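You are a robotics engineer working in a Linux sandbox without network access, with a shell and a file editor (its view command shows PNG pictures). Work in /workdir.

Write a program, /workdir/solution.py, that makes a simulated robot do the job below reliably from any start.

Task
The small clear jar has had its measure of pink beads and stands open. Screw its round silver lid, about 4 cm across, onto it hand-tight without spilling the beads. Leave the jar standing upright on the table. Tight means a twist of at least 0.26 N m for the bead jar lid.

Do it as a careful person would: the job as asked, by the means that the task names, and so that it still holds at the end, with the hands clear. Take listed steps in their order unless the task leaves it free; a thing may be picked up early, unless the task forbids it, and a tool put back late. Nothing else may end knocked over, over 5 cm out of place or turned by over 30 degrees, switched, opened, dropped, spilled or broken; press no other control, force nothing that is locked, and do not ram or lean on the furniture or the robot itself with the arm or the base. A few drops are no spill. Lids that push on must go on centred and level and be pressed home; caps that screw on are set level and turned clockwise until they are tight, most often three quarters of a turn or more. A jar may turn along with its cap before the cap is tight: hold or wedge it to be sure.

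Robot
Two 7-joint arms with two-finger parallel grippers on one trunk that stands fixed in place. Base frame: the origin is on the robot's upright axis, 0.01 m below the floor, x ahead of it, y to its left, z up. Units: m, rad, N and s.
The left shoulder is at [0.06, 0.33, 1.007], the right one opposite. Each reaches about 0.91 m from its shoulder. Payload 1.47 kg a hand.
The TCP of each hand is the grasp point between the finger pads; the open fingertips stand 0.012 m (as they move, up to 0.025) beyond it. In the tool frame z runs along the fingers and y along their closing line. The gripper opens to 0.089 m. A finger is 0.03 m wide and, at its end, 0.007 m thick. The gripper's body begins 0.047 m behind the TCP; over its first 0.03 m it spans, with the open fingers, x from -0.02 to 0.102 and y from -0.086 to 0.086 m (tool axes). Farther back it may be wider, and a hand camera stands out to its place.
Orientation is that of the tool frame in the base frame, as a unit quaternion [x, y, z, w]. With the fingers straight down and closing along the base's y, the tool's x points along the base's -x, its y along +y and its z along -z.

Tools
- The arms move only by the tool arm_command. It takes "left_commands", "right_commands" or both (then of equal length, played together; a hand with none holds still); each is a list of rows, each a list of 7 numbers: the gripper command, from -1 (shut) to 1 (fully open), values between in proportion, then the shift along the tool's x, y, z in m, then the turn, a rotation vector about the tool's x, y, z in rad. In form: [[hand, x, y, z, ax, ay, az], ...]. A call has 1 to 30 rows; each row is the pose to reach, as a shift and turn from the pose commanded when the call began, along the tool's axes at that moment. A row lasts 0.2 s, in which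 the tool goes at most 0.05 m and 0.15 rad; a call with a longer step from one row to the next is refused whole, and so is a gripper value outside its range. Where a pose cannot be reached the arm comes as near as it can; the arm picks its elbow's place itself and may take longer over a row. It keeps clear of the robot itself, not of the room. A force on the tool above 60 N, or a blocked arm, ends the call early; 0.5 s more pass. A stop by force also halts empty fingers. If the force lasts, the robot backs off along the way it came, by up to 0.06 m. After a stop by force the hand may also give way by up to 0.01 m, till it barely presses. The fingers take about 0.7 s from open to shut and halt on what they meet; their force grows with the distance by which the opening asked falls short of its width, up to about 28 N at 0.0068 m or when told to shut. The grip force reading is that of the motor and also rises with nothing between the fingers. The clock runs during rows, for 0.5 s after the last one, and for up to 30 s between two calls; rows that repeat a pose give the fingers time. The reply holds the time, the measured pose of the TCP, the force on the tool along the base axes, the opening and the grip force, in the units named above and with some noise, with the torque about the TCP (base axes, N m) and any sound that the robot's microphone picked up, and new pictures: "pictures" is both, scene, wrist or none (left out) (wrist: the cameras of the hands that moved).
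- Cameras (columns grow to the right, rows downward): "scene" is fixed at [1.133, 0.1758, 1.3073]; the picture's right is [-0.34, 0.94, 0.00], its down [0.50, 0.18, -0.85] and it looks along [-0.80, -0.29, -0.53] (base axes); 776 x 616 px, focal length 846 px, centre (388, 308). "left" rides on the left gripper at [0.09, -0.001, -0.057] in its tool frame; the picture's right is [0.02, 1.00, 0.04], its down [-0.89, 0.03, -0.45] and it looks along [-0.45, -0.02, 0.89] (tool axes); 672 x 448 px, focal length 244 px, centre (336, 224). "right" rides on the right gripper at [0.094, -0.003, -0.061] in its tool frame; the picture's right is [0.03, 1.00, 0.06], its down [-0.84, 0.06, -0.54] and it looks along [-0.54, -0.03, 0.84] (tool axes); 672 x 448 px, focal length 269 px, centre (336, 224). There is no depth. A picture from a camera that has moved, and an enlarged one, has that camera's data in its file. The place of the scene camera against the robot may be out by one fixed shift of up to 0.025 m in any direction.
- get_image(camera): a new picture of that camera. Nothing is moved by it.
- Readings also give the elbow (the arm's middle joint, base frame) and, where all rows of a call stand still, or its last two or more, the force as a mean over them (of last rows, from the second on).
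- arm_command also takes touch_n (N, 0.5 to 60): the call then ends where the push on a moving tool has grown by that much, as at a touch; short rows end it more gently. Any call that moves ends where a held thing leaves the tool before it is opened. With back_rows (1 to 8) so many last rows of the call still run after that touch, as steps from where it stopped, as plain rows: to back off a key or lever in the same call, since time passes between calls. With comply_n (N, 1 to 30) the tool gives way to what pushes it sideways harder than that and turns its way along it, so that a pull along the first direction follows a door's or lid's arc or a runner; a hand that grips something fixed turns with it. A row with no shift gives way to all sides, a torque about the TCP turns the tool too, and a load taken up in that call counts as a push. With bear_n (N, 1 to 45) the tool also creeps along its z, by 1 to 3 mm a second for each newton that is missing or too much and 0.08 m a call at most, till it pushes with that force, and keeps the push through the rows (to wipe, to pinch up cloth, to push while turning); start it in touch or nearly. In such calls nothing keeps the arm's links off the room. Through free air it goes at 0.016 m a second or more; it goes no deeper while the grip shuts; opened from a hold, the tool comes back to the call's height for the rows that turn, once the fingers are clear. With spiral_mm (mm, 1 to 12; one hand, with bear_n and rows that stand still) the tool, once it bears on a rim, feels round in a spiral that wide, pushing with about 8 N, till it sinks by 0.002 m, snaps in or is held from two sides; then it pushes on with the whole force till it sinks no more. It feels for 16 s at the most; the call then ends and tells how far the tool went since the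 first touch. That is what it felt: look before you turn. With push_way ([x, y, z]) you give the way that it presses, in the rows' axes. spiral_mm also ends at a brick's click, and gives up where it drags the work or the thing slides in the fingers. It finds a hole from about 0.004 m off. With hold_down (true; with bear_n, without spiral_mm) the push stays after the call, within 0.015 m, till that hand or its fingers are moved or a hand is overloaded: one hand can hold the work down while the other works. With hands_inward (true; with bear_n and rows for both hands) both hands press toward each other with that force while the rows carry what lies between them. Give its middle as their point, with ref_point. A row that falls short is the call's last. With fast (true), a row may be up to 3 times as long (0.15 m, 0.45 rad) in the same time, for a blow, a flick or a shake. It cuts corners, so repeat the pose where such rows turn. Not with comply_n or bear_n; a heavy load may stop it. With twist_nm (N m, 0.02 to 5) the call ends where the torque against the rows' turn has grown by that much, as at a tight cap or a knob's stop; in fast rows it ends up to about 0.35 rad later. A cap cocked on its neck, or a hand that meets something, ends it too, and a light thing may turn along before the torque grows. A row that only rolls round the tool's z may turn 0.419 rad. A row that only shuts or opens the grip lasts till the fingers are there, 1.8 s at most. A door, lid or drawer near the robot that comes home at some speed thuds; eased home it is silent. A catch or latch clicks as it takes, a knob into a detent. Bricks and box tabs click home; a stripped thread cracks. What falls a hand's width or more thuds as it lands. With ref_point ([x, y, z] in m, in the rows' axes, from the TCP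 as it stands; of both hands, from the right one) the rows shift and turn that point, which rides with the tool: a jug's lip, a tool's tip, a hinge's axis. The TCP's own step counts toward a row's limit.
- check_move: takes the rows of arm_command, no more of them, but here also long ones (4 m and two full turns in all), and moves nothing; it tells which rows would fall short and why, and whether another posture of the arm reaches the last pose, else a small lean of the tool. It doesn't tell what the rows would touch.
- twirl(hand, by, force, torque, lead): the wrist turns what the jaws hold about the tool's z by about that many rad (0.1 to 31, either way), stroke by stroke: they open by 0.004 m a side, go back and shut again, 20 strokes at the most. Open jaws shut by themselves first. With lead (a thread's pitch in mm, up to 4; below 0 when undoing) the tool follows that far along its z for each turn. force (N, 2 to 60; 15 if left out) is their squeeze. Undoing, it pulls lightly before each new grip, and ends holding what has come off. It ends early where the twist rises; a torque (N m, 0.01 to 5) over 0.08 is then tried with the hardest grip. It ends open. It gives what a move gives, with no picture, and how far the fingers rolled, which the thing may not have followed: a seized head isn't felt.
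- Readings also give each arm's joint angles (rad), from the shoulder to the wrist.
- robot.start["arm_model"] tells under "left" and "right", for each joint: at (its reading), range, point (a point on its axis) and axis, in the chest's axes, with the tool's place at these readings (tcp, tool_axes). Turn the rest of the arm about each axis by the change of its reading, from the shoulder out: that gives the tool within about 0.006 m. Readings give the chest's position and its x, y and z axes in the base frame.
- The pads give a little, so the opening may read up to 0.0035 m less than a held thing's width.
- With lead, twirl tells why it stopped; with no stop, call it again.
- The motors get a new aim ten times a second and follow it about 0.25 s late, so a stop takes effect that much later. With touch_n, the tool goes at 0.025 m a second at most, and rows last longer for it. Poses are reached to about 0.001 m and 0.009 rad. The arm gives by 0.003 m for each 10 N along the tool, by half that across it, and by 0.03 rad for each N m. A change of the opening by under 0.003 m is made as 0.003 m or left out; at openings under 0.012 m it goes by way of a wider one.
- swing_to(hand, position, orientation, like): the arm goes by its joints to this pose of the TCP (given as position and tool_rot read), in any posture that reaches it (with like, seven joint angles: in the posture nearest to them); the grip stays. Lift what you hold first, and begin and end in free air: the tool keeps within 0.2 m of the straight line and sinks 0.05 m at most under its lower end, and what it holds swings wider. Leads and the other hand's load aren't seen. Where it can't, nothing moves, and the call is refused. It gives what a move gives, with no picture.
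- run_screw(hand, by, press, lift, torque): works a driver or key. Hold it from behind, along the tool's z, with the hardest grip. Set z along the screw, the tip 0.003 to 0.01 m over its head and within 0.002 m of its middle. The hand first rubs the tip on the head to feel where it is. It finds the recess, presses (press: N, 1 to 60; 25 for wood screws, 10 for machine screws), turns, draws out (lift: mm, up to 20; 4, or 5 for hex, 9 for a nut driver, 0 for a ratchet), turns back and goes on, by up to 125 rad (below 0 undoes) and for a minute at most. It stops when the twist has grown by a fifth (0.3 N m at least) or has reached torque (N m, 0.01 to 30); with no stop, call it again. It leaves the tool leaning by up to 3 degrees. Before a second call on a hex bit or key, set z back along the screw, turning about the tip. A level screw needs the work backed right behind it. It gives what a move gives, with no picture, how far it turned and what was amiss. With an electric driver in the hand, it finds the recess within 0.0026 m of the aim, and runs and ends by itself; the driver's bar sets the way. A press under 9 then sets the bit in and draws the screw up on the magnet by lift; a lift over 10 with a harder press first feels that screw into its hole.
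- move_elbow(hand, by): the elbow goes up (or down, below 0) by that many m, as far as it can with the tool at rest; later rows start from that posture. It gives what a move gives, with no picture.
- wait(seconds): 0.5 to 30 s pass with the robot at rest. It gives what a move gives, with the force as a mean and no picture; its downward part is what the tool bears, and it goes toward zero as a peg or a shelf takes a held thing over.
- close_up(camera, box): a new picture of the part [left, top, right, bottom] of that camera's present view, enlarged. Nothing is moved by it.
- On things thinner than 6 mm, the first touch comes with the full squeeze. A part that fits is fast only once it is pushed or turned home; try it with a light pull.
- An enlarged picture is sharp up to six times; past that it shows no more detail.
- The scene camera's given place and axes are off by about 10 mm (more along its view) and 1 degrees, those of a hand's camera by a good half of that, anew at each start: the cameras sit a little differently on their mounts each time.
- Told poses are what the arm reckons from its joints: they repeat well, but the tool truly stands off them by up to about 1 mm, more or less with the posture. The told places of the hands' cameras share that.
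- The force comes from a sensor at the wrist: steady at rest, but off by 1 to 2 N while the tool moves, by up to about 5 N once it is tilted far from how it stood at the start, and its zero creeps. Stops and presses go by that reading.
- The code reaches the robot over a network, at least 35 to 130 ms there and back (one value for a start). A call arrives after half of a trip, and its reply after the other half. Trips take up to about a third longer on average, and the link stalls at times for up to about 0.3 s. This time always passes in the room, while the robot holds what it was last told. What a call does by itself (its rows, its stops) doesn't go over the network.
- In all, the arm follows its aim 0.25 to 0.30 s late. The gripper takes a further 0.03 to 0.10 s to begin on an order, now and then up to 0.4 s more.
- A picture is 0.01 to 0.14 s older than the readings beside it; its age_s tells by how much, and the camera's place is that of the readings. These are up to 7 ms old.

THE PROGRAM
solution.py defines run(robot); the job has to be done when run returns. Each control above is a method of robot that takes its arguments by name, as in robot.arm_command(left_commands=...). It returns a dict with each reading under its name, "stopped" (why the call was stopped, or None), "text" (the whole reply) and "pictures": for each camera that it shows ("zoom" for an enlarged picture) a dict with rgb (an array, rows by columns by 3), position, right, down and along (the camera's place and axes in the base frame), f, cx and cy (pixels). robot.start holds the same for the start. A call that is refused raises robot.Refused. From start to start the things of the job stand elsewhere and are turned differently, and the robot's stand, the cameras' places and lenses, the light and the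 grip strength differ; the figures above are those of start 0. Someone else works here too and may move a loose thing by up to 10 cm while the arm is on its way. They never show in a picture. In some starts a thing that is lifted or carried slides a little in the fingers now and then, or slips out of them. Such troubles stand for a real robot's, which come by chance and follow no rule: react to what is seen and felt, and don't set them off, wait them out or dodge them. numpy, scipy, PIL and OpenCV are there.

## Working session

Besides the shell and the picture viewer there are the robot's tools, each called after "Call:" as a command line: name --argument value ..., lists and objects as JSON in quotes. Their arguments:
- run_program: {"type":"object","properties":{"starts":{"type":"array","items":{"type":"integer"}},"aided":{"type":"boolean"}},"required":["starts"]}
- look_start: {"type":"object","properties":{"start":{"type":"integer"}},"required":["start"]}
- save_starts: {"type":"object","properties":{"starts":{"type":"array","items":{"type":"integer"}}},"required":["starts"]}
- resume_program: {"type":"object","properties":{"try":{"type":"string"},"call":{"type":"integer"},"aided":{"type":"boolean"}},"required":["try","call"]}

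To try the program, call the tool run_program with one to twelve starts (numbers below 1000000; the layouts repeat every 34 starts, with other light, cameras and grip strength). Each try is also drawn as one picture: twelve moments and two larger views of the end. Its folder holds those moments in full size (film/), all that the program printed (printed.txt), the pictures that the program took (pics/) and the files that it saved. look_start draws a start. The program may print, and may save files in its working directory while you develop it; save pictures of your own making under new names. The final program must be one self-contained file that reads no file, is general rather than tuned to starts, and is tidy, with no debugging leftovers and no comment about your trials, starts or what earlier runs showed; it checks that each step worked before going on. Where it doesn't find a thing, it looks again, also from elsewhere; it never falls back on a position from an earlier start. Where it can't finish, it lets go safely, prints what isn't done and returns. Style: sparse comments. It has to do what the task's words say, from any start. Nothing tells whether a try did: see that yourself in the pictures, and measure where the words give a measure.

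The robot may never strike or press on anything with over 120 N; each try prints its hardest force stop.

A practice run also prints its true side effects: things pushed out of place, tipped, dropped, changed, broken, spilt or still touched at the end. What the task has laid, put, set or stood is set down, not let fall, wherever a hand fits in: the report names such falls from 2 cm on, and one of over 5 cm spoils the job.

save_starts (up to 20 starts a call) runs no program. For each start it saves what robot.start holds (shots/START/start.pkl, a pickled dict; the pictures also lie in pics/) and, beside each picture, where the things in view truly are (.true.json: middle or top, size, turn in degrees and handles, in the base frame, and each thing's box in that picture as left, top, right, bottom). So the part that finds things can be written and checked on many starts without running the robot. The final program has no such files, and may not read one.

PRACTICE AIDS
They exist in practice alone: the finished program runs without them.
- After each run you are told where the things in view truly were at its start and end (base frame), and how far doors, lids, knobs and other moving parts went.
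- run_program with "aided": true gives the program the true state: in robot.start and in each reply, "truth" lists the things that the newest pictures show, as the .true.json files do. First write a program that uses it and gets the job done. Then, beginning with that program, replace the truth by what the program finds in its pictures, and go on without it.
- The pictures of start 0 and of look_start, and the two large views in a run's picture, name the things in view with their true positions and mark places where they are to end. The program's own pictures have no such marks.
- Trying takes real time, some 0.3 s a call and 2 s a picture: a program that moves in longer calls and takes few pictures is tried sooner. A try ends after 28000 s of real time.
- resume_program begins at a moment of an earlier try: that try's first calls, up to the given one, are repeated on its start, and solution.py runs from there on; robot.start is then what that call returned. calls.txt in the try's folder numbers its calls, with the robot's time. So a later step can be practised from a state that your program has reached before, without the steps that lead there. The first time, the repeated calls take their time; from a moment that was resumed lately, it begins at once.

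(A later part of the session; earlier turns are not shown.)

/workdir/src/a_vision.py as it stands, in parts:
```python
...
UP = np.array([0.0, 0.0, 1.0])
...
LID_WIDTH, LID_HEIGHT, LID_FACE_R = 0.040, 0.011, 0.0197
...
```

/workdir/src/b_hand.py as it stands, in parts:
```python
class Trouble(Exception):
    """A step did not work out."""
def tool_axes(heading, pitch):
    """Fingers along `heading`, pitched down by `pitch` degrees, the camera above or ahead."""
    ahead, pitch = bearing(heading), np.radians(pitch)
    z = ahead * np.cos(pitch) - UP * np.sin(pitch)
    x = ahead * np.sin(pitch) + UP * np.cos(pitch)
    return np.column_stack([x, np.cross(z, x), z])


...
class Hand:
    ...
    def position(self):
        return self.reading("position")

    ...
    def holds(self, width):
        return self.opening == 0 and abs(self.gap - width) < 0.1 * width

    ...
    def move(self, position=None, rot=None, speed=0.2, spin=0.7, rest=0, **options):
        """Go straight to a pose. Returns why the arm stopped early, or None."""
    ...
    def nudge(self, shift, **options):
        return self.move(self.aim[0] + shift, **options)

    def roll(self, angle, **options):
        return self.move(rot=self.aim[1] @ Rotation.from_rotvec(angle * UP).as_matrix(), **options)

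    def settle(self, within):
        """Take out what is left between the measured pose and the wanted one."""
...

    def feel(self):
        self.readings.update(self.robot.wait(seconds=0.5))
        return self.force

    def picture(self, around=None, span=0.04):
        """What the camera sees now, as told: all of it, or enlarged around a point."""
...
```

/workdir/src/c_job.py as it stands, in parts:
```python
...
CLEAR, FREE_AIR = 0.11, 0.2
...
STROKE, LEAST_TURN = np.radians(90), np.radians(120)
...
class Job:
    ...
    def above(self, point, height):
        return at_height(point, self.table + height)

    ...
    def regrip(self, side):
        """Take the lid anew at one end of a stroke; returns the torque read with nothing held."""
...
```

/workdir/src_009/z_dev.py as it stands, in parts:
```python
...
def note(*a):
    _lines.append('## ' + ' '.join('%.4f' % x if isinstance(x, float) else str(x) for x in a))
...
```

```bash
cd /workdir && cat src/c_job.py
```

```text
INSET = 0.054  # the jar's axis from the table's edge: the level hand's body hangs off the table
HOLD_BACK, HOLD_HEIGHT = 0.011, 0.028
ELBOW_ROOM = 0.15
CLEAR, FREE_AIR = 0.11, 0.2
LID_OPENING = 0.056
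TURNING_HEIGHT = JAR_HEIGHT - 0.003 + tip_length(LID_WIDTH)
STROKE, LEAST_TURN = np.radians(90), np.radians(120)
LEAD, TRAVEL = 0.0005, 0.003  # of the thread: m per rad, and in all
TIGHT_ENOUGH, HAND_TIGHT = 0.33, 0.52
ATTEMPTS = 8

ELBOW_UP = [0.0, 0.3, 0.2, 2.0, 0.0, 0.5, 0.2]
ELBOW_OUT = [-0.75, 1.3, 1.2, 2.4, -0.3, -1.2, -1.1]
LOOKOUTS = (
    {"right": (0.52, -0.22, 1.04, 0, 50), "left": (0.60, 0.14, 1.04, 0, 65)},
    {"right": (0.56, -0.38, 1.06, 10, 55), "left": (0.50, 0.00, 1.06, -10, 45)},
    {"right": (0.68, -0.12, 1.05, 5, 55), "left": (0.58, 0.26, 1.05, 0, 50)},
)


def clearance(a, b, obstacle):
    way = (b - a)[:2]
    part = np.clip((obstacle - a)[:2] @ way / (way @ way + 1e-12), 0, 1)
    return apart(a[:2] + part * way, obstacle)


class Job:
    def __init__(self, robot):
        readings = dict(robot.start)
        self.left, self.right = Hand(robot, "left", readings), Hand(robot, "right", readings)
        for hand in (self.left, self.right):
            hand.calibrate(View(robot.start["pictures"][hand.side]))
        self.setbacks = (Trouble, robot.Refused)
        self.table = DESK_HEIGHT
        self.jar = self.home = self.lid = None
        self.edge = self.inward = self.heading = None
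        self.capped = self.tight = False
        self.turned, self.sideways = 0.0, np.zeros(3)

    @property
    def jar_kind(self):
        return "closed jar" if self.capped else "open jar"

    def above(self, point, height):
        return at_height(point, self.table + height)

    def overhead(self, hand, point):
        out = at_height(point - hand.shoulder, 0)
        return self.above(hand.shoulder + out * min(1, 0.6 / np.linalg.norm(out)), FREE_AIR)

    def by_edge(self, y):
        along = np.cross(UP, self.inward)
        start = self.edge + INSET * self.inward
        return self.above(start + along * (y - start[1]) / along[1], 0)

    def work_spot(self):
        """The place by the edge, as far right as the left hand can work from straight above."""
        for y in np.arange(-0.12, 0.15, 0.005):
            if self.left.reaches(self.above(self.by_edge(y), 0.1), 90, spare=0.035):
                return self.by_edge(y)
        raise Trouble("the table's edge is out of reach")

    def waiting_spot(self):
        spot = self.work_spot()
        return spot if self.capped else self.by_edge(min(spot[1], self.lid[1] - ELBOW_ROOM))

    def lid_spot(self):
        return self.by_edge(self.work_spot()[1] + 0.075) + 0.04 * self.inward

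    def search(self, hands, thing, views=None):
        for hand in hands:
            view = views[hand] if views else hand.look()
            for guess in candidates(view, thing, np.array([0.55, -0.1, self.table]), 0.46)[:4]:
                place = hand.measure(thing, guess, 0.035)
                if place is not None and abs(place[2] - self.table) < 0.03:
                    return place
        return None

    def refind(self, hand, thing, guess):
        place = hand.measure(thing, guess, 0.015)
        if place is None:
            place = self.search([hand], thing)
        if place is None:
            raise Trouble(f"lost sight of the {thing}")
        return place

    def survey(self):
        hands = (self.right, self.left)
        for lookout in LOOKOUTS:
            for hand in hands:
                *position, heading, pitch = lookout[hand.side]
                hand.swing(position, tool_axes(np.radians(heading), pitch), ELBOW_UP)
                if hand.fit < 0.85:
                    hand.calibrate(hand.picture())
            views = {hand: hand.look() for hand in hands}
            sure = self.tight or self.home is None
            for capped in [self.capped] if sure else [self.capped, not self.capped]:
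                jar = self.search(hands, "closed jar" if capped else "open jar", views)
                lid = jar if capped or jar is None else self.search(hands[::-1], "lid", views)
                if lid is not None:
                    self.capped, self.jar, self.lid, self.table = capped, jar, lid, (jar[2] + lid[2]) / 2
                    self.edge, self.inward = front_edge(views.values(), np.array([0.66, -0.05, self.table]))
                    self.heading = azimuth(self.inward) / 3 + np.radians(27)
                    return
        raise Trouble("the jar or its lid is nowhere to be seen")

    def route(self, start, goal):
        """Waypoints that take the jar past the lid and keep it over the table."""
        room = min(0.075, apart(start, self.lid) - 0.002)
        ring = [p for p in self.lid + 0.11 * bearing(np.arange(16) * np.pi / 8)
                if (p - self.edge) @ self.inward > INSET - 0.01]
        ways = [[]] + [[a] for a in ring] + [[a, b] for a in ring for b in ring]
        legs = [list(zip([start] + way, way + [goal])) for way in ways]
        legs = [way for way in legs if all(clearance(a, b, self.lid) >= room for a, b in way)]
        if not legs:
            raise Trouble("the lid is in the jar's way")
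        return [b for _, b in min(legs, key=lambda way: sum(apart(a, b) + 0.01 for a, b in way))]

    def slant(self, place):
        """Heading and pitch with which the right hand best takes a jar standing there."""
        pitch = 45 if self.right.reaches(self.above(place, 0.07), 45) else 30
        return azimuth(place - self.right.shoulder) + 0.1, pitch

    def take_jar(self, slant=None):
        hand = self.right
        for _ in range(5):
            heading, pitch = slant or self.slant(self.jar)
            hand.move(self.above(self.jar, CLEAR), tool_axes(heading, pitch))
            guess, self.jar = self.jar, self.refind(hand, self.jar_kind, self.jar)
            if apart(guess, self.jar) > 0.02:
                continue
            self.table = self.jar[2]
            if not hand.move(self.above(self.jar - 0.003 * bearing(heading), 0.041), touch_n=4):
                place = hand.measure(self.jar_kind, self.jar, 0.01)
                if place is not None and apart(place, self.jar) < 0.005:
                    hand.grip(JAR_WIDTH + 0.012, 0)
                    if hand.holds(JAR_WIDTH):
                        self.jar, self.table = hand.centred(place), place[2]
                        return pitch
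                    hand.grip(OPEN)
            hand.move(self.above(hand.aim[0], CLEAR))
        raise Trouble("could not take hold of the jar")

    def carry_jar(self, waypoints, rot=None):
        """Carry the jar just clear of the table and set it down again."""
        hand = self.right
        rot = hand.aim[1] if rot is None else rot
        offset = rot @ hand.aim[1].T @ (hand.aim[0] - self.jar)
        hand.nudge(0.003 * UP, speed=0.02)
        for point in waypoints:
            if hand.move(at_height(point + offset, hand.aim[0][2]), rot, speed=0.07) or not hand.holds(JAR_WIDTH):
                raise Trouble("the jar slipped from the fingers")
        hand.nudge(-0.0035 * UP, speed=0.01, touch_n=3)
        self.jar = self.above(waypoints[-1], 0)

    def fetch_jar(self):
        pitch = self.take_jar()
        self.home = self.jar if self.home is None else self.home
        lid = None if self.capped else self.search((self.left, self.right), "lid")
        self.lid = self.lid if lid is None else lid
        goal = self.waiting_spot()
        self.carry_jar([goal] if self.capped else self.route(self.jar, goal), tool_axes(self.heading, pitch))
        self.release_jar()

    def hold_jar(self):
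        """Take the jar with the hand level, its camera clear of the space above the neck."""
        hand = self.right
        ahead, rot = bearing(self.heading), tool_axes(self.heading, 0)
        hand.swing(self.above(self.jar - 0.02 * ahead, FREE_AIR), rot, ELBOW_OUT)
        hand.move(self.above(self.jar - 0.055 * ahead, 0.08), rot)
        for back in (0.055, HOLD_BACK, HOLD_BACK):
            place = hand.measure(self.jar_kind, self.jar, 0.012)
            if place is None:
                raise Trouble("the jar is no longer where it was set down")
            self.jar = place
            goal = place - back * ahead + HOLD_HEIGHT * UP
            if np.linalg.norm(goal - hand.position) > 0.002 and hand.move(goal, touch_n=4):
                raise Trouble("the holding hand met something")
        hand.grip(JAR_WIDTH + 0.012, 0)
        if not hand.holds(JAR_WIDTH):
            raise Trouble("could not hold the jar")
        self.jar = hand.centred(self.jar)

    def shift_jar(self, goal):
        """Move the held jar along the edge; a new grip lets it stand square again."""
        hand = self.right
        if apart(self.jar, goal) > 0.01:
            self.carry_jar([goal])
            hand.grip(JAR_WIDTH + 0.006, 0)
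        place = hand.measure(self.jar_kind, self.jar, 0.008)
        if place is None or not hand.holds(JAR_WIDTH):
            raise Trouble("the jar slid in the fingers")
        self.jar = place

    def pinch_lid(self, heading, pitch):
        """Feel for the table beside the lid and close on it; tells whether it is held."""
        hand, rot = self.left, tool_axes(heading, pitch)
        corner = rot @ [-FINGER_HALF, 0, tip_length(LID_OPENING)]
        offset = 0 if pitch == 90 else corner + 0.008 * np.sin(np.radians(2 * pitch - 90)) * bearing(heading)
        hand.move(at_height(self.lid - offset, self.lid[2] + LID_HEIGHT + 0.004 - corner[2]), rot, speed=0.08)
        place = hand.measure("lid", self.lid, 0.01)
        if place is None or apart(place, self.lid) > 0.005:
            return False
        touched = hand.move(at_height(place - offset, place[2] - 0.008 - corner[2]), speed=0.012, touch_n=3)
        if not touched or hand.position[2] + corner[2] > place[2] + 0.005:
            return False
        self.table = hand.position[2] + corner[2]
        hand.move(at_height(place - offset, hand.position[2] + 0.0036), rot, speed=0.02, rest=1)
        hand.grip(0)
        self.lid = hand.centred(self.above(place, 0))
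        return hand.holds(LID_WIDTH)

    def pick_lid(self):
        """Take the lid from straight above, after drawing it nearer if it lies too far for that."""
        hand = self.left
        hand.swing(self.overhead(hand, self.lid), tool_axes(azimuth(self.lid - hand.shoulder), 70), ELBOW_UP)
        hand.grip(LID_OPENING)
        for _ in range(6):
            if self.lid[1] - self.jar[1] < 0.04:
                raise Trouble("the lid lies beside the holding hand")
            if self.lid[1] - self.jar[1] < ELBOW_ROOM - 0.02:
                self.shift_jar(self.waiting_spot())
            heading = azimuth(self.lid - hand.shoulder)
            pitch = next((p for p in (90, 75, 60, 45) if hand.reaches(self.above(self.lid, 0.07), p)), 30)
            hand.move(self.above(self.lid, 0.075), tool_axes(heading, pitch))
            guess, self.lid = self.lid, self.refind(hand, "lid", self.lid)
            if apart(guess, self.lid) > 0.02:
                continue
            if self.pinch_lid(heading, pitch):
                if pitch == 90:
                    return
                shift = (0.66 - apart(self.lid, hand.shoulder)) * bearing(heading - 0.5)
                hand.nudge(0.002 * UP, speed=0.02)
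                hand.nudge(shift, speed=0.08)
                hand.nudge(-0.002 * UP, speed=0.02)
                self.lid = self.lid + shift
            hand.grip(LID_OPENING)
            hand.move(self.above(hand.aim[0], 0.075))
        raise Trouble("could not pick up the lid")

    def bring_lid(self):
        """Hold the lid over the jar; returns the TCP's place with the lid centred on the rim."""
        hand, rot = self.left, tool_axes(self.heading, 90)
        hang = rot @ hand.rot.T @ (self.lid - hand.position)
        on_rim = self.table + JAR_HEIGHT - hang[2]
        hand.nudge(0.005 * UP, speed=0.03)
        hand.move(at_height(self.lid_spot(), hand.aim[0][2]), rot, speed=0.1)
        self.shift_jar(self.work_spot())
        for place, options in ((hand.aim[0], {}), (self.jar - hang, {"touch_n": 4})):
            if not hand.holds(LID_WIDTH) or hand.move(at_height(place, on_rim + 0.006), speed=0.1, **options):
                raise Trouble("the lid slipped on its way")
        expected = hand.position + hang
        seen = self.right.measure("lid", expected, 0.006)
        note("lid in hand", None if seen is None else rot.T @ (seen - expected))
        if seen is None or np.linalg.norm(seen - expected) > 0.007:
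            raise Trouble("the lid slid in the fingers")
        self.sideways = rot[:, 1] * ((expected - seen) @ rot[:, 1])  # by which the two arms disagree
        return at_height(self.jar + self.sideways - hang, on_rim)

    def seat_lid(self, middle):
        """Feel the lid onto the neck, start its thread and try it with a light pull."""
        hand, rot = self.left, tool_axes(self.heading, 90)
        for ahead in (0, -0.0008, 0.0008, -0.0016, 0.0016, 0):
            hand.move(middle + ahead * rot[:, 0] + 0.0015 * UP, rot, speed=0.02)
            hand.settle(0.0005)
            hand.nudge(-0.012 * UP, speed=0.005, touch_n=2.5)
            note("touch", rot.T @ (hand.position - middle))
            if middle[2] - hand.position[2] > 0.0025:
                break
        else:
            hand.move(rest=4, bear_n=5, spiral_mm=3)
            note("spiral", rot.T @ (hand.position - middle))
        hand.nudge(-0.001 * UP, speed=0.01)
        if hand.roll(STROKE / 2, spin=0.3, twist_nm=0.25):
            hand.move(rot=rot, spin=0.3, twist_nm=0.5)
            raise Trouble("the lid jams on the neck")
        caught = hand.nudge(0.007 * UP, speed=0.005, touch_n=6)
        note("pull", str(bool(caught)), rot.T @ (hand.position - middle))
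        if not caught or not hand.holds(LID_WIDTH):
            raise Trouble("the lid's thread did not catch")
        hand.nudge(-0.001 * UP, speed=0.01)
        self.capped, self.turned = True, STROKE / 2

    def regrip(self, side):
        """Take the lid anew at one end of a stroke; returns the torque read with nothing held."""
        hand = self.left
        hand.grip(LID_WIDTH + 0.012)
        hand.move(self.above(self.jar + self.sideways, TURNING_HEIGHT - min(LEAD * self.turned, TRAVEL)),
                  tool_axes(self.heading + side * STROKE / 2, 90), spin=1.2)
        hand.settle(0.001)
        zero = hand.twist
        hand.grip(0)
        if not hand.holds(LID_WIDTH):
            raise Trouble("lost hold of the lid")
        return zero

    def stroke(self):
        """Turn the lid on by one stroke, in small steps once it resists; tells whether it came tight."""
        hand, end = self.left, tool_axes(self.heading - STROKE / 2, 90)
        zero = self.regrip(1)
        hand.nudge(-0.0008 * UP, speed=0.01)
        note("gripped", hand.force, hand.twist - zero)
        if not hand.move(hand.aim[0] - LEAD * STROKE * UP, end, spin=0.3, twist_nm=0.11):
            self.turned += STROKE
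            note("stroke", hand.force, hand.twist - zero)
            return False
        left_over = np.arcsin((hand.rot.T @ end)[1, 0])
        self.turned += STROKE - left_over
        note("stopped after", np.degrees(self.turned))
        step, firm = 0.015, 0.0
        for _ in range(int((min(left_over, 0.8) + 0.15) / step)):
            hand.roll(step)
            self.turned += step
            firm = firm + step if hand.twist - zero > TIGHT_ENOUGH else 0.0
            note("twist", hand.twist - zero)
            if firm > 0.4 or hand.twist - zero > HAND_TIGHT:
                return True
        return False

    def screw(self):
        came_tight = any(self.stroke() for _ in range(10))
        note("turned", np.degrees(self.turned))
        self.tight = self.capped = came_tight and self.turned > LEAST_TURN
        if came_tight and not self.tight:
            for _ in range(2):
                self.regrip(-1)
                self.left.roll(-self.turned / 2, spin=0.2, twist_nm=0.8)
        if not self.tight:
            raise Trouble("the lid jammed early" if came_tight else "the lid turns without coming tight")

    def rise(self, hand):
        if hand.position[2] < self.table + CLEAR:
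            hand.move(self.above(hand.aim[0], CLEAR), speed=0.1)
        if hand.position[2] < self.table + FREE_AIR - 0.01:
            hand.move(self.overhead(hand, hand.aim[0]))

    def clear_rim(self):
        """Take a loose lid from over the jar; one that has slipped out may hang on the rim."""
        hand = self.left
        if not hand.loaded:
            hand.move(self.above(hand.aim[0], CLEAR), speed=0.05)
            hand.grip(0.07)
            hand.move(self.above(self.jar, CLEAR))
            hand.move(self.above(self.jar, TURNING_HEIGHT + 0.0045), touch_n=3)
            hand.grip(0)
        self.capped = bool(hand.move(self.above(hand.aim[0], CLEAR), touch_n=10)) and hand.loaded
        if not self.capped:
            hand.move(self.above(self.lid_spot(), CLEAR), speed=0.1)

    def release_lid(self):
        hand = self.left
        if not self.capped and self.right.loaded and apart(hand.position, self.jar) < 0.07:
            self.clear_rim()
        if hand.loaded:
            if not self.capped:
                hand.move(self.above(hand.aim[0], 0.015), touch_n=3)
            hand.grip(LID_OPENING)
        self.rise(hand)
        hand.grip(OPEN)

    def release_jar(self):
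        hand = self.right
        if hand.loaded:
            hand.grip(JAR_WIDTH + 0.008, OPEN)
        self.rise(hand)
        hand.grip(OPEN)

    def let_go(self):
        for hand, release in ((self.left, self.release_lid), (self.right, self.release_jar)):
            with suppress(*self.setbacks):
                release()
                hand.swing([0.42, 1.2 * hand.shoulder[1], 1.02], tool_axes(0.0, 100), ELBOW_UP)

    def put_back(self):
        heading, pitch = self.slant(self.home)
        start = self.slant(self.jar)[0]
        self.right.swing(self.overhead(self.right, self.jar), tool_axes(start, 25), ELBOW_UP)
        self.take_jar((start, pitch))
        self.carry_jar([self.home], tool_axes(heading, pitch))
        self.release_jar()
        if apart(self.refind(self.right, "closed jar", self.home), self.home) > 0.03:
            raise Trouble("the jar is not back in its place")

    def work(self):
        self.survey()
        self.left.swing([0.52, 0.42, 1.05], tool_axes(np.radians(-50), 30), ELBOW_UP)
        if not self.tight:
            if self.home is None or apart(self.jar, self.waiting_spot()) > 0.008:
                self.fetch_jar()
            self.hold_jar()
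            if self.capped:
                self.left.swing(self.overhead(self.left, self.jar), tool_axes(self.heading, 90), ELBOW_UP)
                self.left.move(self.above(self.jar, CLEAR))
            else:
                self.pick_lid()
                self.seat_lid(self.bring_lid())
            self.screw()
        self.let_go()
        self.put_back()


def run(robot):
    job = Job(robot)
    for _ in range(ATTEMPTS):
        try:
            job.work()
            return
        except job.setbacks as setback:
            print(f"Setback: {setback}")
        finally:
            job.let_go()
    print("Not done:", "the jar is not back in its place" if job.tight else "the lid is not screwed on tight")
```

```bash
cd /workdir && cat src/z_dev.py dev/mk.sh dev/x_drop.py dev/notes.py dev/lp.py; ls dev runs | head -150
```

```text
# ---- development recorder (not part of the final program) ----
import pickle as _pickle, sys as _sys, traceback as _tb
np.set_printoptions(precision=4, suppress=True, linewidth=220)
_lines, _log = [], []
def note(*a):
    _lines.append('## ' + ' '.join('%.4f' % x if isinstance(x, float) else str(x) for x in a))
class _Spy:
    def __init__(s, robot): s.r = robot; s.start = robot.start; s.n = 0; s.last = dict(robot.start)
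    def __getattr__(s, name):
        fn = getattr(s.r, name)
        if name == 'Refused': return fn
        def call(**kw):
            s.n += 1
            where = '>'.join(f.name for f in _tb.extract_stack()[:-1] if hasattr(Job, f.name) or hasattr(Hand, f.name))
            try: r = fn(**kw)
            except Exception as e:
                _lines.append(f'{s.n} {where} {name} REFUSED {e}'); raise
            s.last.update(r)
            h = kw.get('hand') or kw.get('camera') or ('right' if 'right_commands' in kw else 'left')
            if name in ('get_image', 'close_up'):
                pic = dict(list(r['pictures'].values())[0])
                pic['rgb'] = cv2.imencode('.jpg', pic['rgb'], [cv2.IMWRITE_JPEG_QUALITY, 98, cv2.IMWRITE_JPEG_SAMPLING_FACTOR, cv2.IMWRITE_JPEG_SAMPLING_FACTOR_444])[1]
                tr = [t for t in r.get('truth') or [] if 'bead jar' in t['name']]
                _log.append(dict(n=s.n, where=where, hand=h, pic=pic, truth=tr, rd={k: v for k, v in s.last.items() if k.startswith(('left_', 'right_'))}))
                _lines.append(f'{s.n} {where} {h} ' + ' '.join(f"{t['name'][5:]} {t['centre']} yaw {t['yaw']} tilt {t['tilt']}" for t in tr))
            elif h + '_position' in r:
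                R = Rotation.from_quat(r[h + '_tool_rot']).as_matrix()
                extra = [l for l in r['text'].split('\n') if not l.startswith(('left', 'right', 'time', 'chest'))]
                _lines.append(f"{s.n} {where} {h[0]} t{r['time']} p{r[h+'_position']} yaw{np.degrees(np.arctan2(R[0,1],-R[1,1])):.1f} F{r[h+'_force']} Tz{r[h+'_wrist_torque'][2]} g{r[h+'_finger_gap']} q{np.round(r[h+'_joint angles'],1).tolist()} {' '.join(extra)[:230]}".replace(', ', ','))
            return r
        return call
_measure = measure
def measure(view, thing, guess, span, *a):
    m = _measure(view, thing, guess, span, *a)
    if _log: _log[-1].setdefault('m', []).append(dict(thing=thing, guess=guess, span=span, m=m, place=view.place, axes=view.axes))
    _lines.append(f'   measure {thing} {guess} -> {m}')
    return m
_run = run
def run(robot):
    try: _run(_Spy(robot))
    finally:
        open('trace.txt', 'w').write('\n'.join(_lines) + '\n')
        _pickle.dump(_log, open('log.pkl', 'wb'))
cd /workdir; cat src/a_vision.py src/b_hand.py src/c_job.py $( [ "$1" = final ] || echo src/z_dev.py ) $2 > solution.py; python3 -c "import ast;ast.parse(open('solution.py').read())"

ATTEMPTS = 3
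_mv = Hand.move; _D = [None]
def _move(self, position=None, rot=None, **kw):
    if _D[0] is not None and self.side == 'left' and kw.get('touch_n') == 4:
        d, _D[0] = _D[0], None
        _mv(self, position + d * unit(self.aim[0] - position), speed=0.1)
        self.grip(0.06); self.look(); self.nudge(0.015 * UP); self.grip(0)
        return 'dropped'
    return _mv(self, position, rot, **kw)
Hand.move = _move
Job.put_back = lambda self: None
_run0 = _run
def _run(robot):
    y = [t for t in robot.start['truth'] if t['name'] == 'bead jar'][0]['centre'][1]
    _D[0] = {-0.191: 0.0, -0.093: 0.004, -0.277: 0.010, -0.159: 0.018, -0.204: 0.028, -0.124: 0.04, -0.101: 0.052, -0.091: 0.08}[y]
    print('drop at', _D[0]); _run0(robot)
import sys,glob,re
for a in sys.argv[1:]:
  for f in sorted(glob.glob(f'runs/{a}*/trace.txt')):
    out=[];last=None
    for l in open(f):
        if 'REFUSED' in l or re.search('sound|thud|crack|click|left the',l): out.append('\n  !!'+re.sub(r'q\[.*?\]','',l.strip())[:260]+'\n'); continue
        if not l.startswith('##'): continue
        l=l[3:].strip(); k=re.match(r'[a-zA-Z ]*',l)[0].strip(); v=[float(x) for x in re.findall(r'-?\d+\.\d*',l)]
        if k=='twist': s='%d'%round(v[0]*100)
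        elif k in('gripped','stroke'): s='(%.0f,%.0f,%.0f)'%tuple(v[:3]); k=k[0]
        elif k in('turned','stopped after'): s='%.0f'%v[0]
        else: s='('+','.join('%.1f'%(1000*x) for x in v)+')'
        out.append(s if k==last else '| '+k+' '+s); last=k
    print(f.split('/')[1],' '.join(out),'\n')
"""lp.py out cols width run:regex ... : sheet of logged pictures whose call chain matches"""
import sys,pickle,re,cv2,numpy as np
ims=[];W=int(sys.argv[3]);C=int(sys.argv[2])
for a in sys.argv[4:]:
    r,rx=a.split(':')
    for e in pickle.load(open(f'runs/{r}/log.pkl','rb')):
        if re.search(rx,f"{e['n']} {e['where']} {e['hand']}"):
            im=cv2.resize(cv2.imdecode(e['pic']['rgb'],1)[...,::-1],(W,W*2//3),interpolation=cv2.INTER_AREA).copy()
            cv2.putText(im,f"{r} {e['n']} {e['hand']}",(3,12),0,.45,(0,255,0)); ims.append(im)
            print(r,e['n'],[(t['name'][5:],t['centre'],t['yaw'],t['tilt']) for t in e['truth']])
while len(ims)%C: ims.append(ims[0]*0)
cv2.imwrite(sys.argv[1],np.vstack([np.hstack(ims[i:i+C]) for i in range(0,len(ims),C)]))
dev:
base.py
cal0.py
e1.py
e2.py
e3.py
e4.py
e5.py
fv.py
g.png
ik.py
ik2.py
lp.py
ls.py
m0.png
m1.png
m2.png
mk.sh
mont.py
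mounts.py
notes.py
pg.py
r0.png
s.png
sheet.py
tc.py
tc.txt
tm.py
tv.py
x_drop.py
x_grid.py
x_side.py
x_tilt.py

runs:
003_start0
004_start31
005_start31
006_start31
007_start19
007_start2
007_start21
007_start5
008_start12
008_start18
008_start20
008_start23
008_start29
008_start3
008_start31
008_start33
008_start7
008_start9
009_start0
009_start19
010_start0
010_start19
010_start28
011_start0
011_start19
011_start20
011_start21
012_start1
012_start10
012_start11
012_start4
012_start6
012_start8
013_start0
014_start13
014_start14
014_start15
014_start16
014_start17
014_start22
014_start24
014_start6
015_start25
015_start26
015_start27
015_start32
016_start24
016_start26
016_start27
017_start15
017_start16
017_start22
017_start24
017_start26
017_start27
017_start28
017_start6
```

```bash
cd /workdir && for f in runs/01[1247]_*/trace.txt; do echo $f; grep -B3 '## pull' $f | sed -E 's/q\[[^]]*\]//; s/work>seat_lid>//' | cut -c1-170; done 2>&1 | head -150
```

```text
runs/011_start0/trace.txt
runs/011_start19/trace.txt
runs/011_start20/trace.txt
runs/011_start21/trace.txt
runs/012_start1/trace.txt
runs/012_start10/trace.txt
runs/012_start11/trace.txt
runs/012_start4/trace.txt
runs/012_start6/trace.txt
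runs/012_start8/trace.txt
runs/014_start13/trace.txt
runs/014_start14/trace.txt
runs/014_start15/trace.txt
runs/014_start16/trace.txt
runs/014_start17/trace.txt
runs/014_start22/trace.txt
runs/014_start24/trace.txt
runs/014_start6/trace.txt
runs/017_start15/trace.txt
runs/017_start16/trace.txt
115 nudge>move l t151.4 p[0.6276,-0.0403,0.8477] yaw28.2 F[-0.4,0.4,1.9] Tz-0.01 g0.0403  
116 roll>move l t154.8 p[0.6273,-0.0407,0.8474] yaw-16.6 F[1.2,-2.9,1.0] Tz0.0 g0.0403  
117 nudge>move l t157.4 p[0.6269,-0.0398,0.8491] yaw-16.3 F[0.6,-1.1,0.1] Tz0.0 g0.0403  stopped in row 8 (left hand): the force on the tool changed by as much as was ask
## pull True [ 0.     -0.0002  0.0043]
runs/017_start22/trace.txt
runs/017_start24/trace.txt
runs/017_start26/trace.txt
130 nudge>move l t184.3 p[0.573,-0.1147,0.8475] yaw27.5 F[-0.3,0.1,2.3] Tz0.01 g0.0405  
131 roll>move l t187.8 p[0.5725,-0.1158,0.8471] yaw-17.5 F[0.3,-3.1,2.6] Tz0.06 g0.0405  
132 nudge>move l t190.0 p[0.5722,-0.1145,0.8489] yaw-17.6 F[2.1,-3.8,-4.1] Tz0.06 g0.0405  
## pull False [-0.0013 -0.0003  0.0033]
runs/017_start27/trace.txt
129 nudge>move l t181.3 p[0.5847,-0.101,0.8395] yaw27.1 F[0.2,-0.3,-0.4] Tz0.0 g0.0396  
130 roll>move l t184.7 p[0.5848,-0.1013,0.8393] yaw-17.8 F[0.2,-1.7,-0.4] Tz0.0 g0.0396  
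131 nudge>move l t186.9 p[0.5845,-0.1009,0.8456] yaw-17.8 F[-0.2,0.2,-0.6] Tz0.01 g0.0396  
## pull False [-0.0005 -0.0002  0.0044]
--
202 nudge>move l t291.6 p[0.5859,-0.1003,0.8441] yaw27.8 F[-0.7,-0.1,1.6] Tz0.02 g0.0405  
203 roll>move l t295.1 p[0.5857,-0.1009,0.8436] yaw-17.5 F[0.6,-2.8,2.5] Tz0.02 g0.0405  
204 nudge>move l t297.5 p[0.5853,-0.0994,0.8453] yaw-17.2 F[0.3,-1.6,0.2] Tz0.01 g0.0405  stopped in row 8 (left hand): the force on the tool changed by as much as was as
## pull True [-0.0003 -0.0009  0.0046]
runs/017_start28/trace.txt
202 nudge>move l t283.2 p[0.5814,-0.1054,0.8336] yaw26.1 F[-0.7,-0.1,1.9] Tz0.02 g0.0399  
203 roll>move l t286.7 p[0.5818,-0.1059,0.8332] yaw-18.6 F[-1.6,-2.4,2.6] Tz0.03 g0.0399  
204 nudge>move l t288.9 p[0.5812,-0.1048,0.8351] yaw-18.8 F[0.6,-3.4,-3.5] Tz0.02 g0.0399  
## pull False [-0.0007 -0.0008  0.0032]
runs/017_start6/trace.txt
```

```bash
cd /workdir && python3 - <<'E'
import re
p='src/c_job.py'; s=open(p).read()
old=s[s.index('    def seat_lid(self, middle):'):s.index('    def regrip(self, side):')]
new='''    def caught(self):
        """Try the held lid with a light pull: in its thread it does not come up."""
        hand, start = self.left, self.left.position
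        hand.move(start + 0.007 * UP, speed=0.005, touch_n=6)
        rise = hand.position[2] - start[2]
        note("pull", rise)
        hand.move(start, speed=0.02)
        return rise < 0.0045 and hand.holds(LID_WIDTH)

    def seat_lid(self, middle):
        """Feel the lid onto the neck and start its thread."""
        hand, rot = self.left, tool_axes(self.heading, 90)
        for ahead in (0, -0.0008, 0.0008, -0.0016, 0.0016, 0):
            hand.move(middle + ahead * rot[:, 0] + 0.0015 * UP, rot, speed=0.02)
            hand.settle(0.0005)
            if not hand.nudge(-0.012 * UP, speed=0.005, touch_n=2.5) or not hand.holds(LID_WIDTH):
                raise Trouble("the lid slid in the fingers")
            note("touch", rot.T @ (hand.position - middle))
            if middle[2] - hand.position[2] > 0.0025:
                break
        else:
            hand.move(rest=4, bear_n=5, spiral_mm=3)
            note("spiral", rot.T @ (hand.position - middle))
        hand.nudge(-0.001 * UP, speed=0.01)
        if hand.roll(STROKE / 2, spin=0.3, twist_nm=0.25):
            hand.move(rot=rot, spin=0.3, twist_nm=0.5)
            raise Trouble("the lid jams on the neck")
        if not self.caught():
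            raise Trouble("the lid's thread did not catch")
        self.capped, self.turned = True, STROKE / 2

'''
s=s.replace(old,new)
s=s.replace("tool_axes(self.heading + side * STROKE / 2, 90), spin=1.2)","tool_axes(self.heading + side * STROKE / 2, 90))")
s=s.replace('''        self.capped = bool(hand.move(self.above(hand.aim[0], CLEAR), touch_n=10)) and hand.loaded
        if not self.capped:
''','''        self.capped = hand.loaded and self.caught()
        if not self.capped:
            hand.move(self.above(hand.aim[0], CLEAR), speed=0.05)
''')
open(p,'w').write(s)
p='src/b_hand.py'; s=open(p).read()
s=s.replace('''    def feel(self):
        self.readings.update(self.robot.wait(seconds=0.5))
        return self.force

''','')
open(p,'w').write(s)
E
sh dev/mk.sh; ls shots | head -50 | tr '\n' ' '; ls shots/0 shots/0/pics; du -sh shots runs; df -h /workdir | tail -1
```

```text
0 1 10 11 12 13 14 15 16 17 18 19 2 20 21 22 23 24 25 26 27 28 29 3 30 31 32 33 34 35 36 37 38 39 4 5 6 7 8 9 shots/0:
pics
start.pkl

shots/0/pics:
000_left.json
000_left.png
000_left.true.json
000_right.json
000_right.png
000_right.true.json
000_scene.json
000_scene.png
000_scene.true.json
185M	shots
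937M	runs
/dev/vda        252G  2.5G   79G   4% /
```

Call:
save_starts --starts '[40,41,42,43,44,45,46,47,48,49,50,51,52,53,54,55,56,57,58,59]'

```text
shots/40: start.pkl, pics/000_scene.true.json, pics/000_right.true.json, pics/000_left.true.json
shots/41: start.pkl, pics/000_scene.true.json, pics/000_right.true.json, pics/000_left.true.json
shots/42: start.pkl, pics/000_scene.true.json, pics/000_right.true.json, pics/000_left.true.json
shots/43: start.pkl, pics/000_scene.true.json, pics/000_right.true.json, pics/000_left.true.json
shots/44: start.pkl, pics/000_scene.true.json, pics/000_right.true.json, pics/000_left.true.json
shots/45: start.pkl, pics/000_scene.true.json, pics/000_right.true.json, pics/000_left.true.json
shots/46: start.pkl, pics/000_scene.true.json, pics/000_right.true.json, pics/000_left.true.json
shots/47: start.pkl, pics/000_scene.true.json, pics/000_right.true.json, pics/000_left.true.json
shots/48: start.pkl, pics/000_scene.true.json, pics/000_right.true.json, pics/000_left.true.json
shots/49: start.pkl, pics/000_scene.true.json, pics/000_right.true.json, pics/000_left.true.json
shots/50: start.pkl, pics/000_scene.true.json, pics/000_right.true.json, pics/000_left.true.json
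shots/51: start.pkl, pics/000_scene.true.json, pics/000_right.true.json, pics/000_left.true.json
shots/52: start.pkl, pics/000_scene.true.json, pics/000_right.true.json, pics/000_left.true.json
shots/53: start.pkl, pics/000_scene.true.json, pics/000_right.true.json, pics/000_left.true.json
shots/54: start.pkl, pics/000_scene.true.json, pics/000_right.true.json, pics/000_left.true.json
shots/55: start.pkl, pics/000_scene.true.json, pics/000_right.true.json, pics/000_left.true.json
shots/56: start.pkl, pics/000_scene.true.json, pics/000_right.true.json, pics/000_left.true.json
shots/57: start.pkl, pics/000_scene.true.json, pics/000_right.true.json, pics/000_left.true.json
shots/58: start.pkl, pics/000_scene.true.json, pics/000_right.true.json, pics/000_left.true.json
shots/59: start.pkl, pics/000_scene.true.json, pics/000_right.true.json, pics/000_left.true.json
```

```bash
cd /workdir && python3 - <<'E'
import json,glob
from collections import Counter
c=Counter()
for n in range(60):
    seen={}
    for f in glob.glob(f'shots/{n}/pics/*.true.json'):
        d=json.load(open(f))
        things=d if isinstance(d,list) else d.get('things',d)
        for t in things:
            if 'bead jar' in t['name']: seen[t['name']]=t
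    c[tuple((k,v.get('tilt')) for k,v in sorted(seen.items()))]+=1
print(c)
E
```

```text
Counter({(('bead jar', 0), ('bead jar lid', 0)): 55, (('bead jar', 0),): 5})
```

Call:
run_program --starts '[40,41,42,43,44,45,46,47,48,49,50,51]' --aided true

```text
start 40: the program ran to its end; ended at 192 s after 136 calls; force stops 0; side effects: none; picture: runs/019_start40/film.png
truly, at the start (base frame, m): bead jar middle [0.71, -0.124, 0.797], turned -78.0 degrees; bead jar lid middle [0.7, -0.009, 0.773], turned -91.0 degrees
truly, at the end (base frame, m): bead jar middle [0.709, -0.124, 0.797], turned -84.0 degrees; bead jar lid middle [0.709, -0.124, 0.824], turned 42.0 degrees
truly, parts that move: blank kraft card cover turns from 0 (shut) to 110 (open) degrees: 23.4 at the start, 23.4 to 23.4 on the way, 23.4 at the end; striped card cover turns from 0 (shut) to 110 (open) degrees: 20.8 at the start, 20.8 to 20.8 on the way, 20.8 at the end; kraft greeting card cover turns from 0 (shut) to 110 (open) degrees: 50 at the start, 50 to 50 on the way, 50 at the end
Setback: it found no way there; nothing moved

start 41: the program ran to its end; ended at 162 s after 104 calls; force stops 0; side effects: none; picture: runs/019_start41/film.png
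truly, at the start (base frame, m): bead jar middle [0.571, -0.07, 0.779], turned -54.0 degrees; bead jar lid middle [0.637, 0.015, 0.756], turned -89.0 degrees
truly, at the end (base frame, m): bead jar middle [0.572, -0.069, 0.779], turned -55.0 degrees; bead jar lid middle [0.572, -0.069, 0.806], turned 59.0 degrees; blank kraft card cover middle [0.76, 0.484, 0.769], turned to 23.2 degrees (shut 0.0, open 110.0); blank kraft card middle [0.762, 0.481, 0.75], turned -57.0 degrees
truly, parts that move: striped card cover turns from 0 (shut) to 110 (open) degrees: 20.8 at the start, 20.8 to 20.8 on the way, 20.8 at the end; blank kraft card cover turns from 0 (shut) to 110 (open) degrees: 23.2 at the start, 23.2 to 23.2 on the way, 23.2 at the end; kraft greeting card cover turns from 0 (shut) to 110 (open) degrees: 50 at the start, 50 to 50 on the way, 50 at the end

start 42: the program ran to its end; ended at 178 s after 124 calls; force stops 0; side effects: none; picture: runs/019_start42/film.png
truly, at the start (base frame, m): bead jar middle [0.626, -0.123, 0.797], turned -18.0 degrees
truly, at the end (base frame, m): bead jar middle [0.626, -0.124, 0.797], turned -24.0 degrees; bead jar lid middle [0.626, -0.124, 0.824], turned 41.0 degrees; envelope middle [0.749, -0.567, 0.77], turned -86.0 degrees
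truly, parts that move: striped card cover turns from 0 (shut) to 110 (open) degrees: 20.8 at the start, 20.8 to 20.8 on the way, 20.8 at the end

start 43: the program ran to its end; ended at 190 s after 134 calls; force stops 0; side effects: none; picture: runs/019_start43/film.png
truly, at the start (base frame, m): bead jar middle [0.577, -0.022, 0.779], turned 113.0 degrees; bead jar lid middle [0.663, -0.034, 0.756], turned -96.0 degrees
truly, at the end (base frame, m): bead jar middle [0.574, -0.025, 0.779], turned 115.0 degrees
truly, parts that move: blank kraft card cover turns from 0 (shut) to 110 (open) degrees: 23.3 at the start, 23.3 to 23.3 on the way, 23.3 at the end; striped card cover turns from 0 (shut) to 110 (open) degrees: 20.8 at the start, 20.8 to 20.8 on the way, 20.8 at the end; kraft greeting card cover turns from 0 (shut) to 110 (open) degrees: 50 at the start, 50 to 50 on the way, 50 at the end

start 44: the program ran to its end; ended at 686 s after 500 calls; force stops 0; side effects: none; picture: runs/019_start44/film.png
truly, at the start (base frame, m): bead jar middle [0.669, -0.247, 0.785], turned -148.0 degrees; bead jar lid middle [0.693, 0.037, 0.762], turned -92.0 degrees
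truly, at the end (base frame, m): bead jar middle [0.669, -0.249, 0.785], turned -169.0 degrees; bead jar lid middle [0.669, -0.249, 0.812], turned 11.0 degrees
truly, parts that move: pink envelope flap turns from 180 (shut) to 10 (open) degrees: 172 at the start, 172 to 172 on the way, 172 at the end; striped card cover turns from 0 (shut) to 110 (open) degrees: 20.8 at the start, 20.8 to 20.8 on the way, 20.8 at the end; kraft greeting card cover turns from 0 (shut) to 110 (open) degrees: 50 at the start, 50 to 50 on the way, 50 at the end
Setback: the jar slid in the fingers
Setback: the jar slid in the fingers
Setback: the jar slid in the fingers
Setback: the jar slid in the fingers
Setback: the jar slid in the fingers
Setback: the jar slid in the fingers

start 45: the program ran to its end; ended at 162 s after 102 calls; force stops 0; side effects: none; picture: runs/019_start45/film.png
truly, at the start (base frame, m): bead jar middle [0.577, -0.131, 0.782], turned 90.0 degrees; bead jar lid middle [0.648, 0.098, 0.758], turned -83.0 degrees; envelope middle [0.866, -0.43, 0.754], turned -70.0 degrees
truly, at the end (base frame, m): bead jar middle [0.578, -0.132, 0.782], turned 90.0 degrees; bead jar lid middle [0.578, -0.132, 0.809], turned 55.0 degrees
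truly, parts that move: striped card cover turns from 0 (shut) to 110 (open) degrees: 20.8 at the start, 20.8 to 20.8 on the way, 20.8 at the end; blank kraft card cover turns from 0 (shut) to 110 (open) degrees: 23.2 at the start, 23.2 to 23.2 on the way, 23.2 at the end; kraft greeting card cover turns from 0 (shut) to 110 (open) degrees: 50 at the start, 50 to 50 on the way, 50 at the end

start 46: the program ran to its end; ended at 191 s after 124 calls; force stops 0; side effects: none; picture: runs/019_start46/film.png
truly, at the start (base frame, m): bead jar middle [0.764, -0.102, 0.784], turned -105.0 degrees; bead jar lid middle [0.655, 0.082, 0.761], turned -91.0 degrees; cutting mat middle [0.939, 0.247, 0.757], turned -91.0 degrees; yellow bloom sticker middle [0.912, 0.066, 0.78], turned -91.0 degrees; striped card cover middle [0.924, 0.077, 0.775], turned to 20.8 degrees (shut 0.0, open 110.0); envelope middle [0.823, -0.463, 0.757], turned -97.0 degrees; striped card middle [0.924, 0.074, 0.758], turned -89.0 degrees; blank kraft card cover middle [0.829, 0.544, 0.774], turned to 23.2 degrees (shut 0.0, open 110.0)
truly, at the end (base frame, m): bead jar middle [0.764, -0.102, 0.784], turned -112.0 degrees
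truly, parts that move: striped card cover turns from 0 (shut) to 110 (open) degrees: 20.8 at the start, 20.8 to 20.8 on the way, 20.8 at the end; blank kraft card cover turns from 0 (shut) to 110 (open) degrees: 23.2 at the start, 23.2 to 23.2 on the way, 23.2 at the end; kraft greeting card cover turns from 0 (shut) to 110 (open) degrees: 50 at the start, 50 to 50 on the way, 50 at the end

start 47: the program ran to its end; ended at 171 s after 109 calls; force stops 0; side effects: none; picture: runs/019_start47/film.png
truly, at the start (base frame, m): bead jar middle [0.726, 0.032, 0.789], turned 161.0 degrees; bead jar lid middle [0.644, 0.085, 0.765], turned -89.0 degrees
truly, at the end (base frame, m): bead jar middle [0.726, 0.032, 0.789], turned 161.0 degrees
truly, parts that move: striped card cover turns from 0 (shut) to 110 (open) degrees: 20.8 at the start, 20.8 to 20.8 on the way, 20.8 at the end; blank kraft card cover turns from 0 (shut) to 110 (open) degrees: 23.2 at the start, 23.2 to 23.2 on the way, 23.2 at the end; kraft greeting card cover turns from 0 (shut) to 110 (open) degrees: 50 at the start, 50 to 50 on the way, 50 at the end

start 48: the program ran to its end; ended at 174 s after 115 calls; force stops 0; side effects: none; picture: runs/019_start48/film.png
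truly, at the start (base frame, m): bead jar middle [0.595, -0.14, 0.792], turned 8.0 degrees; bead jar lid middle [0.682, 0.081, 0.768], turned -84.0 degrees
truly, at the end (base frame, m): bead jar middle [0.594, -0.138, 0.792], turned 9.0 degrees; bead jar lid middle [0.594, -0.138, 0.819], turned 53.0 degrees; blank kraft card cover middle [0.748, 0.569, 0.782], turned to 23.4 degrees (shut 0.0, open 110.0)
truly, parts that move: striped card cover turns from 0 (shut) to 110 (open) degrees: 20.8 at the start, 20.8 to 20.8 on the way, 20.8 at the end; blank kraft card cover turns from 0 (shut) to 110 (open) degrees: 23.4 at the start, 23.4 to 23.4 on the way, 23.4 at the end; kraft greeting card cover turns from 0 (shut) to 110 (open) degrees: 50 at the start, 50 to 50 on the way, 50 at the end

start 49: the program ran to its end; ended at 170 s after 107 calls; force stops 0; side effects: none; picture: runs/019_start49/film.png
truly, at the start (base frame, m): bead jar middle [0.757, -0.204, 0.781], turned -112.0 degrees; bead jar lid middle [0.719, 0.084, 0.758], turned -89.0 degrees
truly, at the end (base frame, m): bead jar middle [0.756, -0.203, 0.781], turned -117.0 degrees; bead jar lid middle [0.756, -0.203, 0.808], turned 33.0 degrees
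truly, parts that move: striped card cover turns from 0 (shut) to 110 (open) degrees: 20.8 at the start, 20.8 to 20.8 on the way, 20.8 at the end; kraft greeting card cover turns from 0 (shut) to 110 (open) degrees: 50 at the start, 50 to 50 on the way, 50 at the end; pink envelope flap turns from 180 (shut) to 10 (open) degrees: 172 at the start, 172 to 172 on the way, 172 at the end

start 50: the program ran to its end; ended at 185 s after 127 calls; force stops 0; side effects: none; picture: runs/019_start50/film.png
truly, at the start (base frame, m): bead jar middle [0.748, -0.091, 0.799], turned 132.0 degrees; bead jar lid middle [0.715, 0.094, 0.775], turned -86.0 degrees
truly, at the end (base frame, m): bead jar middle [0.748, -0.092, 0.799], turned 127.0 degrees
truly, parts that move: blank kraft card cover turns from 0 (shut) to 110 (open) degrees: 23.2 at the start, 23.2 to 23.2 on the way, 23.2 at the end; striped card cover turns from 0 (shut) to 110 (open) degrees: 20.8 at the start, 20.8 to 20.8 on the way, 20.8 at the end; kraft greeting card cover turns from 0 (shut) to 110 (open) degrees: 50 at the start, 50 to 50 on the way, 50 at the end

start 51: the program ran to its end; ended at 190 s after 138 calls; force stops 0; side effects: none; picture: runs/019_start51/film.png
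truly, at the start (base frame, m): bead jar middle [0.712, -0.215, 0.798], turned 171.0 degrees; bead jar lid middle [0.642, -0.031, 0.774], turned -96.0 degrees; word sticker middle [0.872, -0.352, 0.775], turned 177.0 degrees; word sticker middle [0.873, -0.339, 0.775], turned 177.0 degrees; envelope middle [0.752, -0.578, 0.771], turned -108.0 degrees; word sticker middle [0.878, -0.327, 0.775], turned 177.0 degrees; word sticker middle [0.877, -0.364, 0.775], turned 177.0 degrees; word sticker middle [0.876, -0.377, 0.775], turned 177.0 degrees; word sticker middle [0.876, -0.389, 0.775], turned 177.0 degrees; word sticker middle [0.898, -0.353, 0.775], turned 177.0 degrees; word sticker middle [0.9, -0.341, 0.775], turned 177.0 degrees; pink envelope flap middle [0.785, -0.589, 0.775], turned to 172.0 degrees (shut 180.0, open 10.0); word sticker middle [0.908, -0.329, 0.775], turned 177.0 degrees; sticker sheet middle [0.911, -0.36, 0.775], turned 177.0 degrees; word sticker middle [0.91, -0.379, 0.775], turned 177.0 degrees; word sticker middle [0.913, -0.366, 0.775], turned 177.0 degrees
truly, at the end (base frame, m): bead jar middle [0.711, -0.214, 0.798], turned 167.0 degrees; bead jar lid middle [0.711, -0.214, 0.825], turned 36.0 degrees
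truly, parts that move: pink envelope flap turns from 180 (shut) to 10 (open) degrees: 172 at the start, 172 to 172 on the way, 172 at the end; striped card cover turns from 0 (shut) to 110 (open) degrees: 20.8 at the start, 20.8 to 20.8 on the way, 20.8 at the end; blank kraft card cover turns from 0 (shut) to 110 (open) degrees: 23.2 at the start, 23.2 to 23.2 on the way, 23.2 at the end; kraft greeting card cover turns from 0 (shut) to 110 (open) degrees: 50 at the start, 50 to 50 on the way, 50 at the end
```

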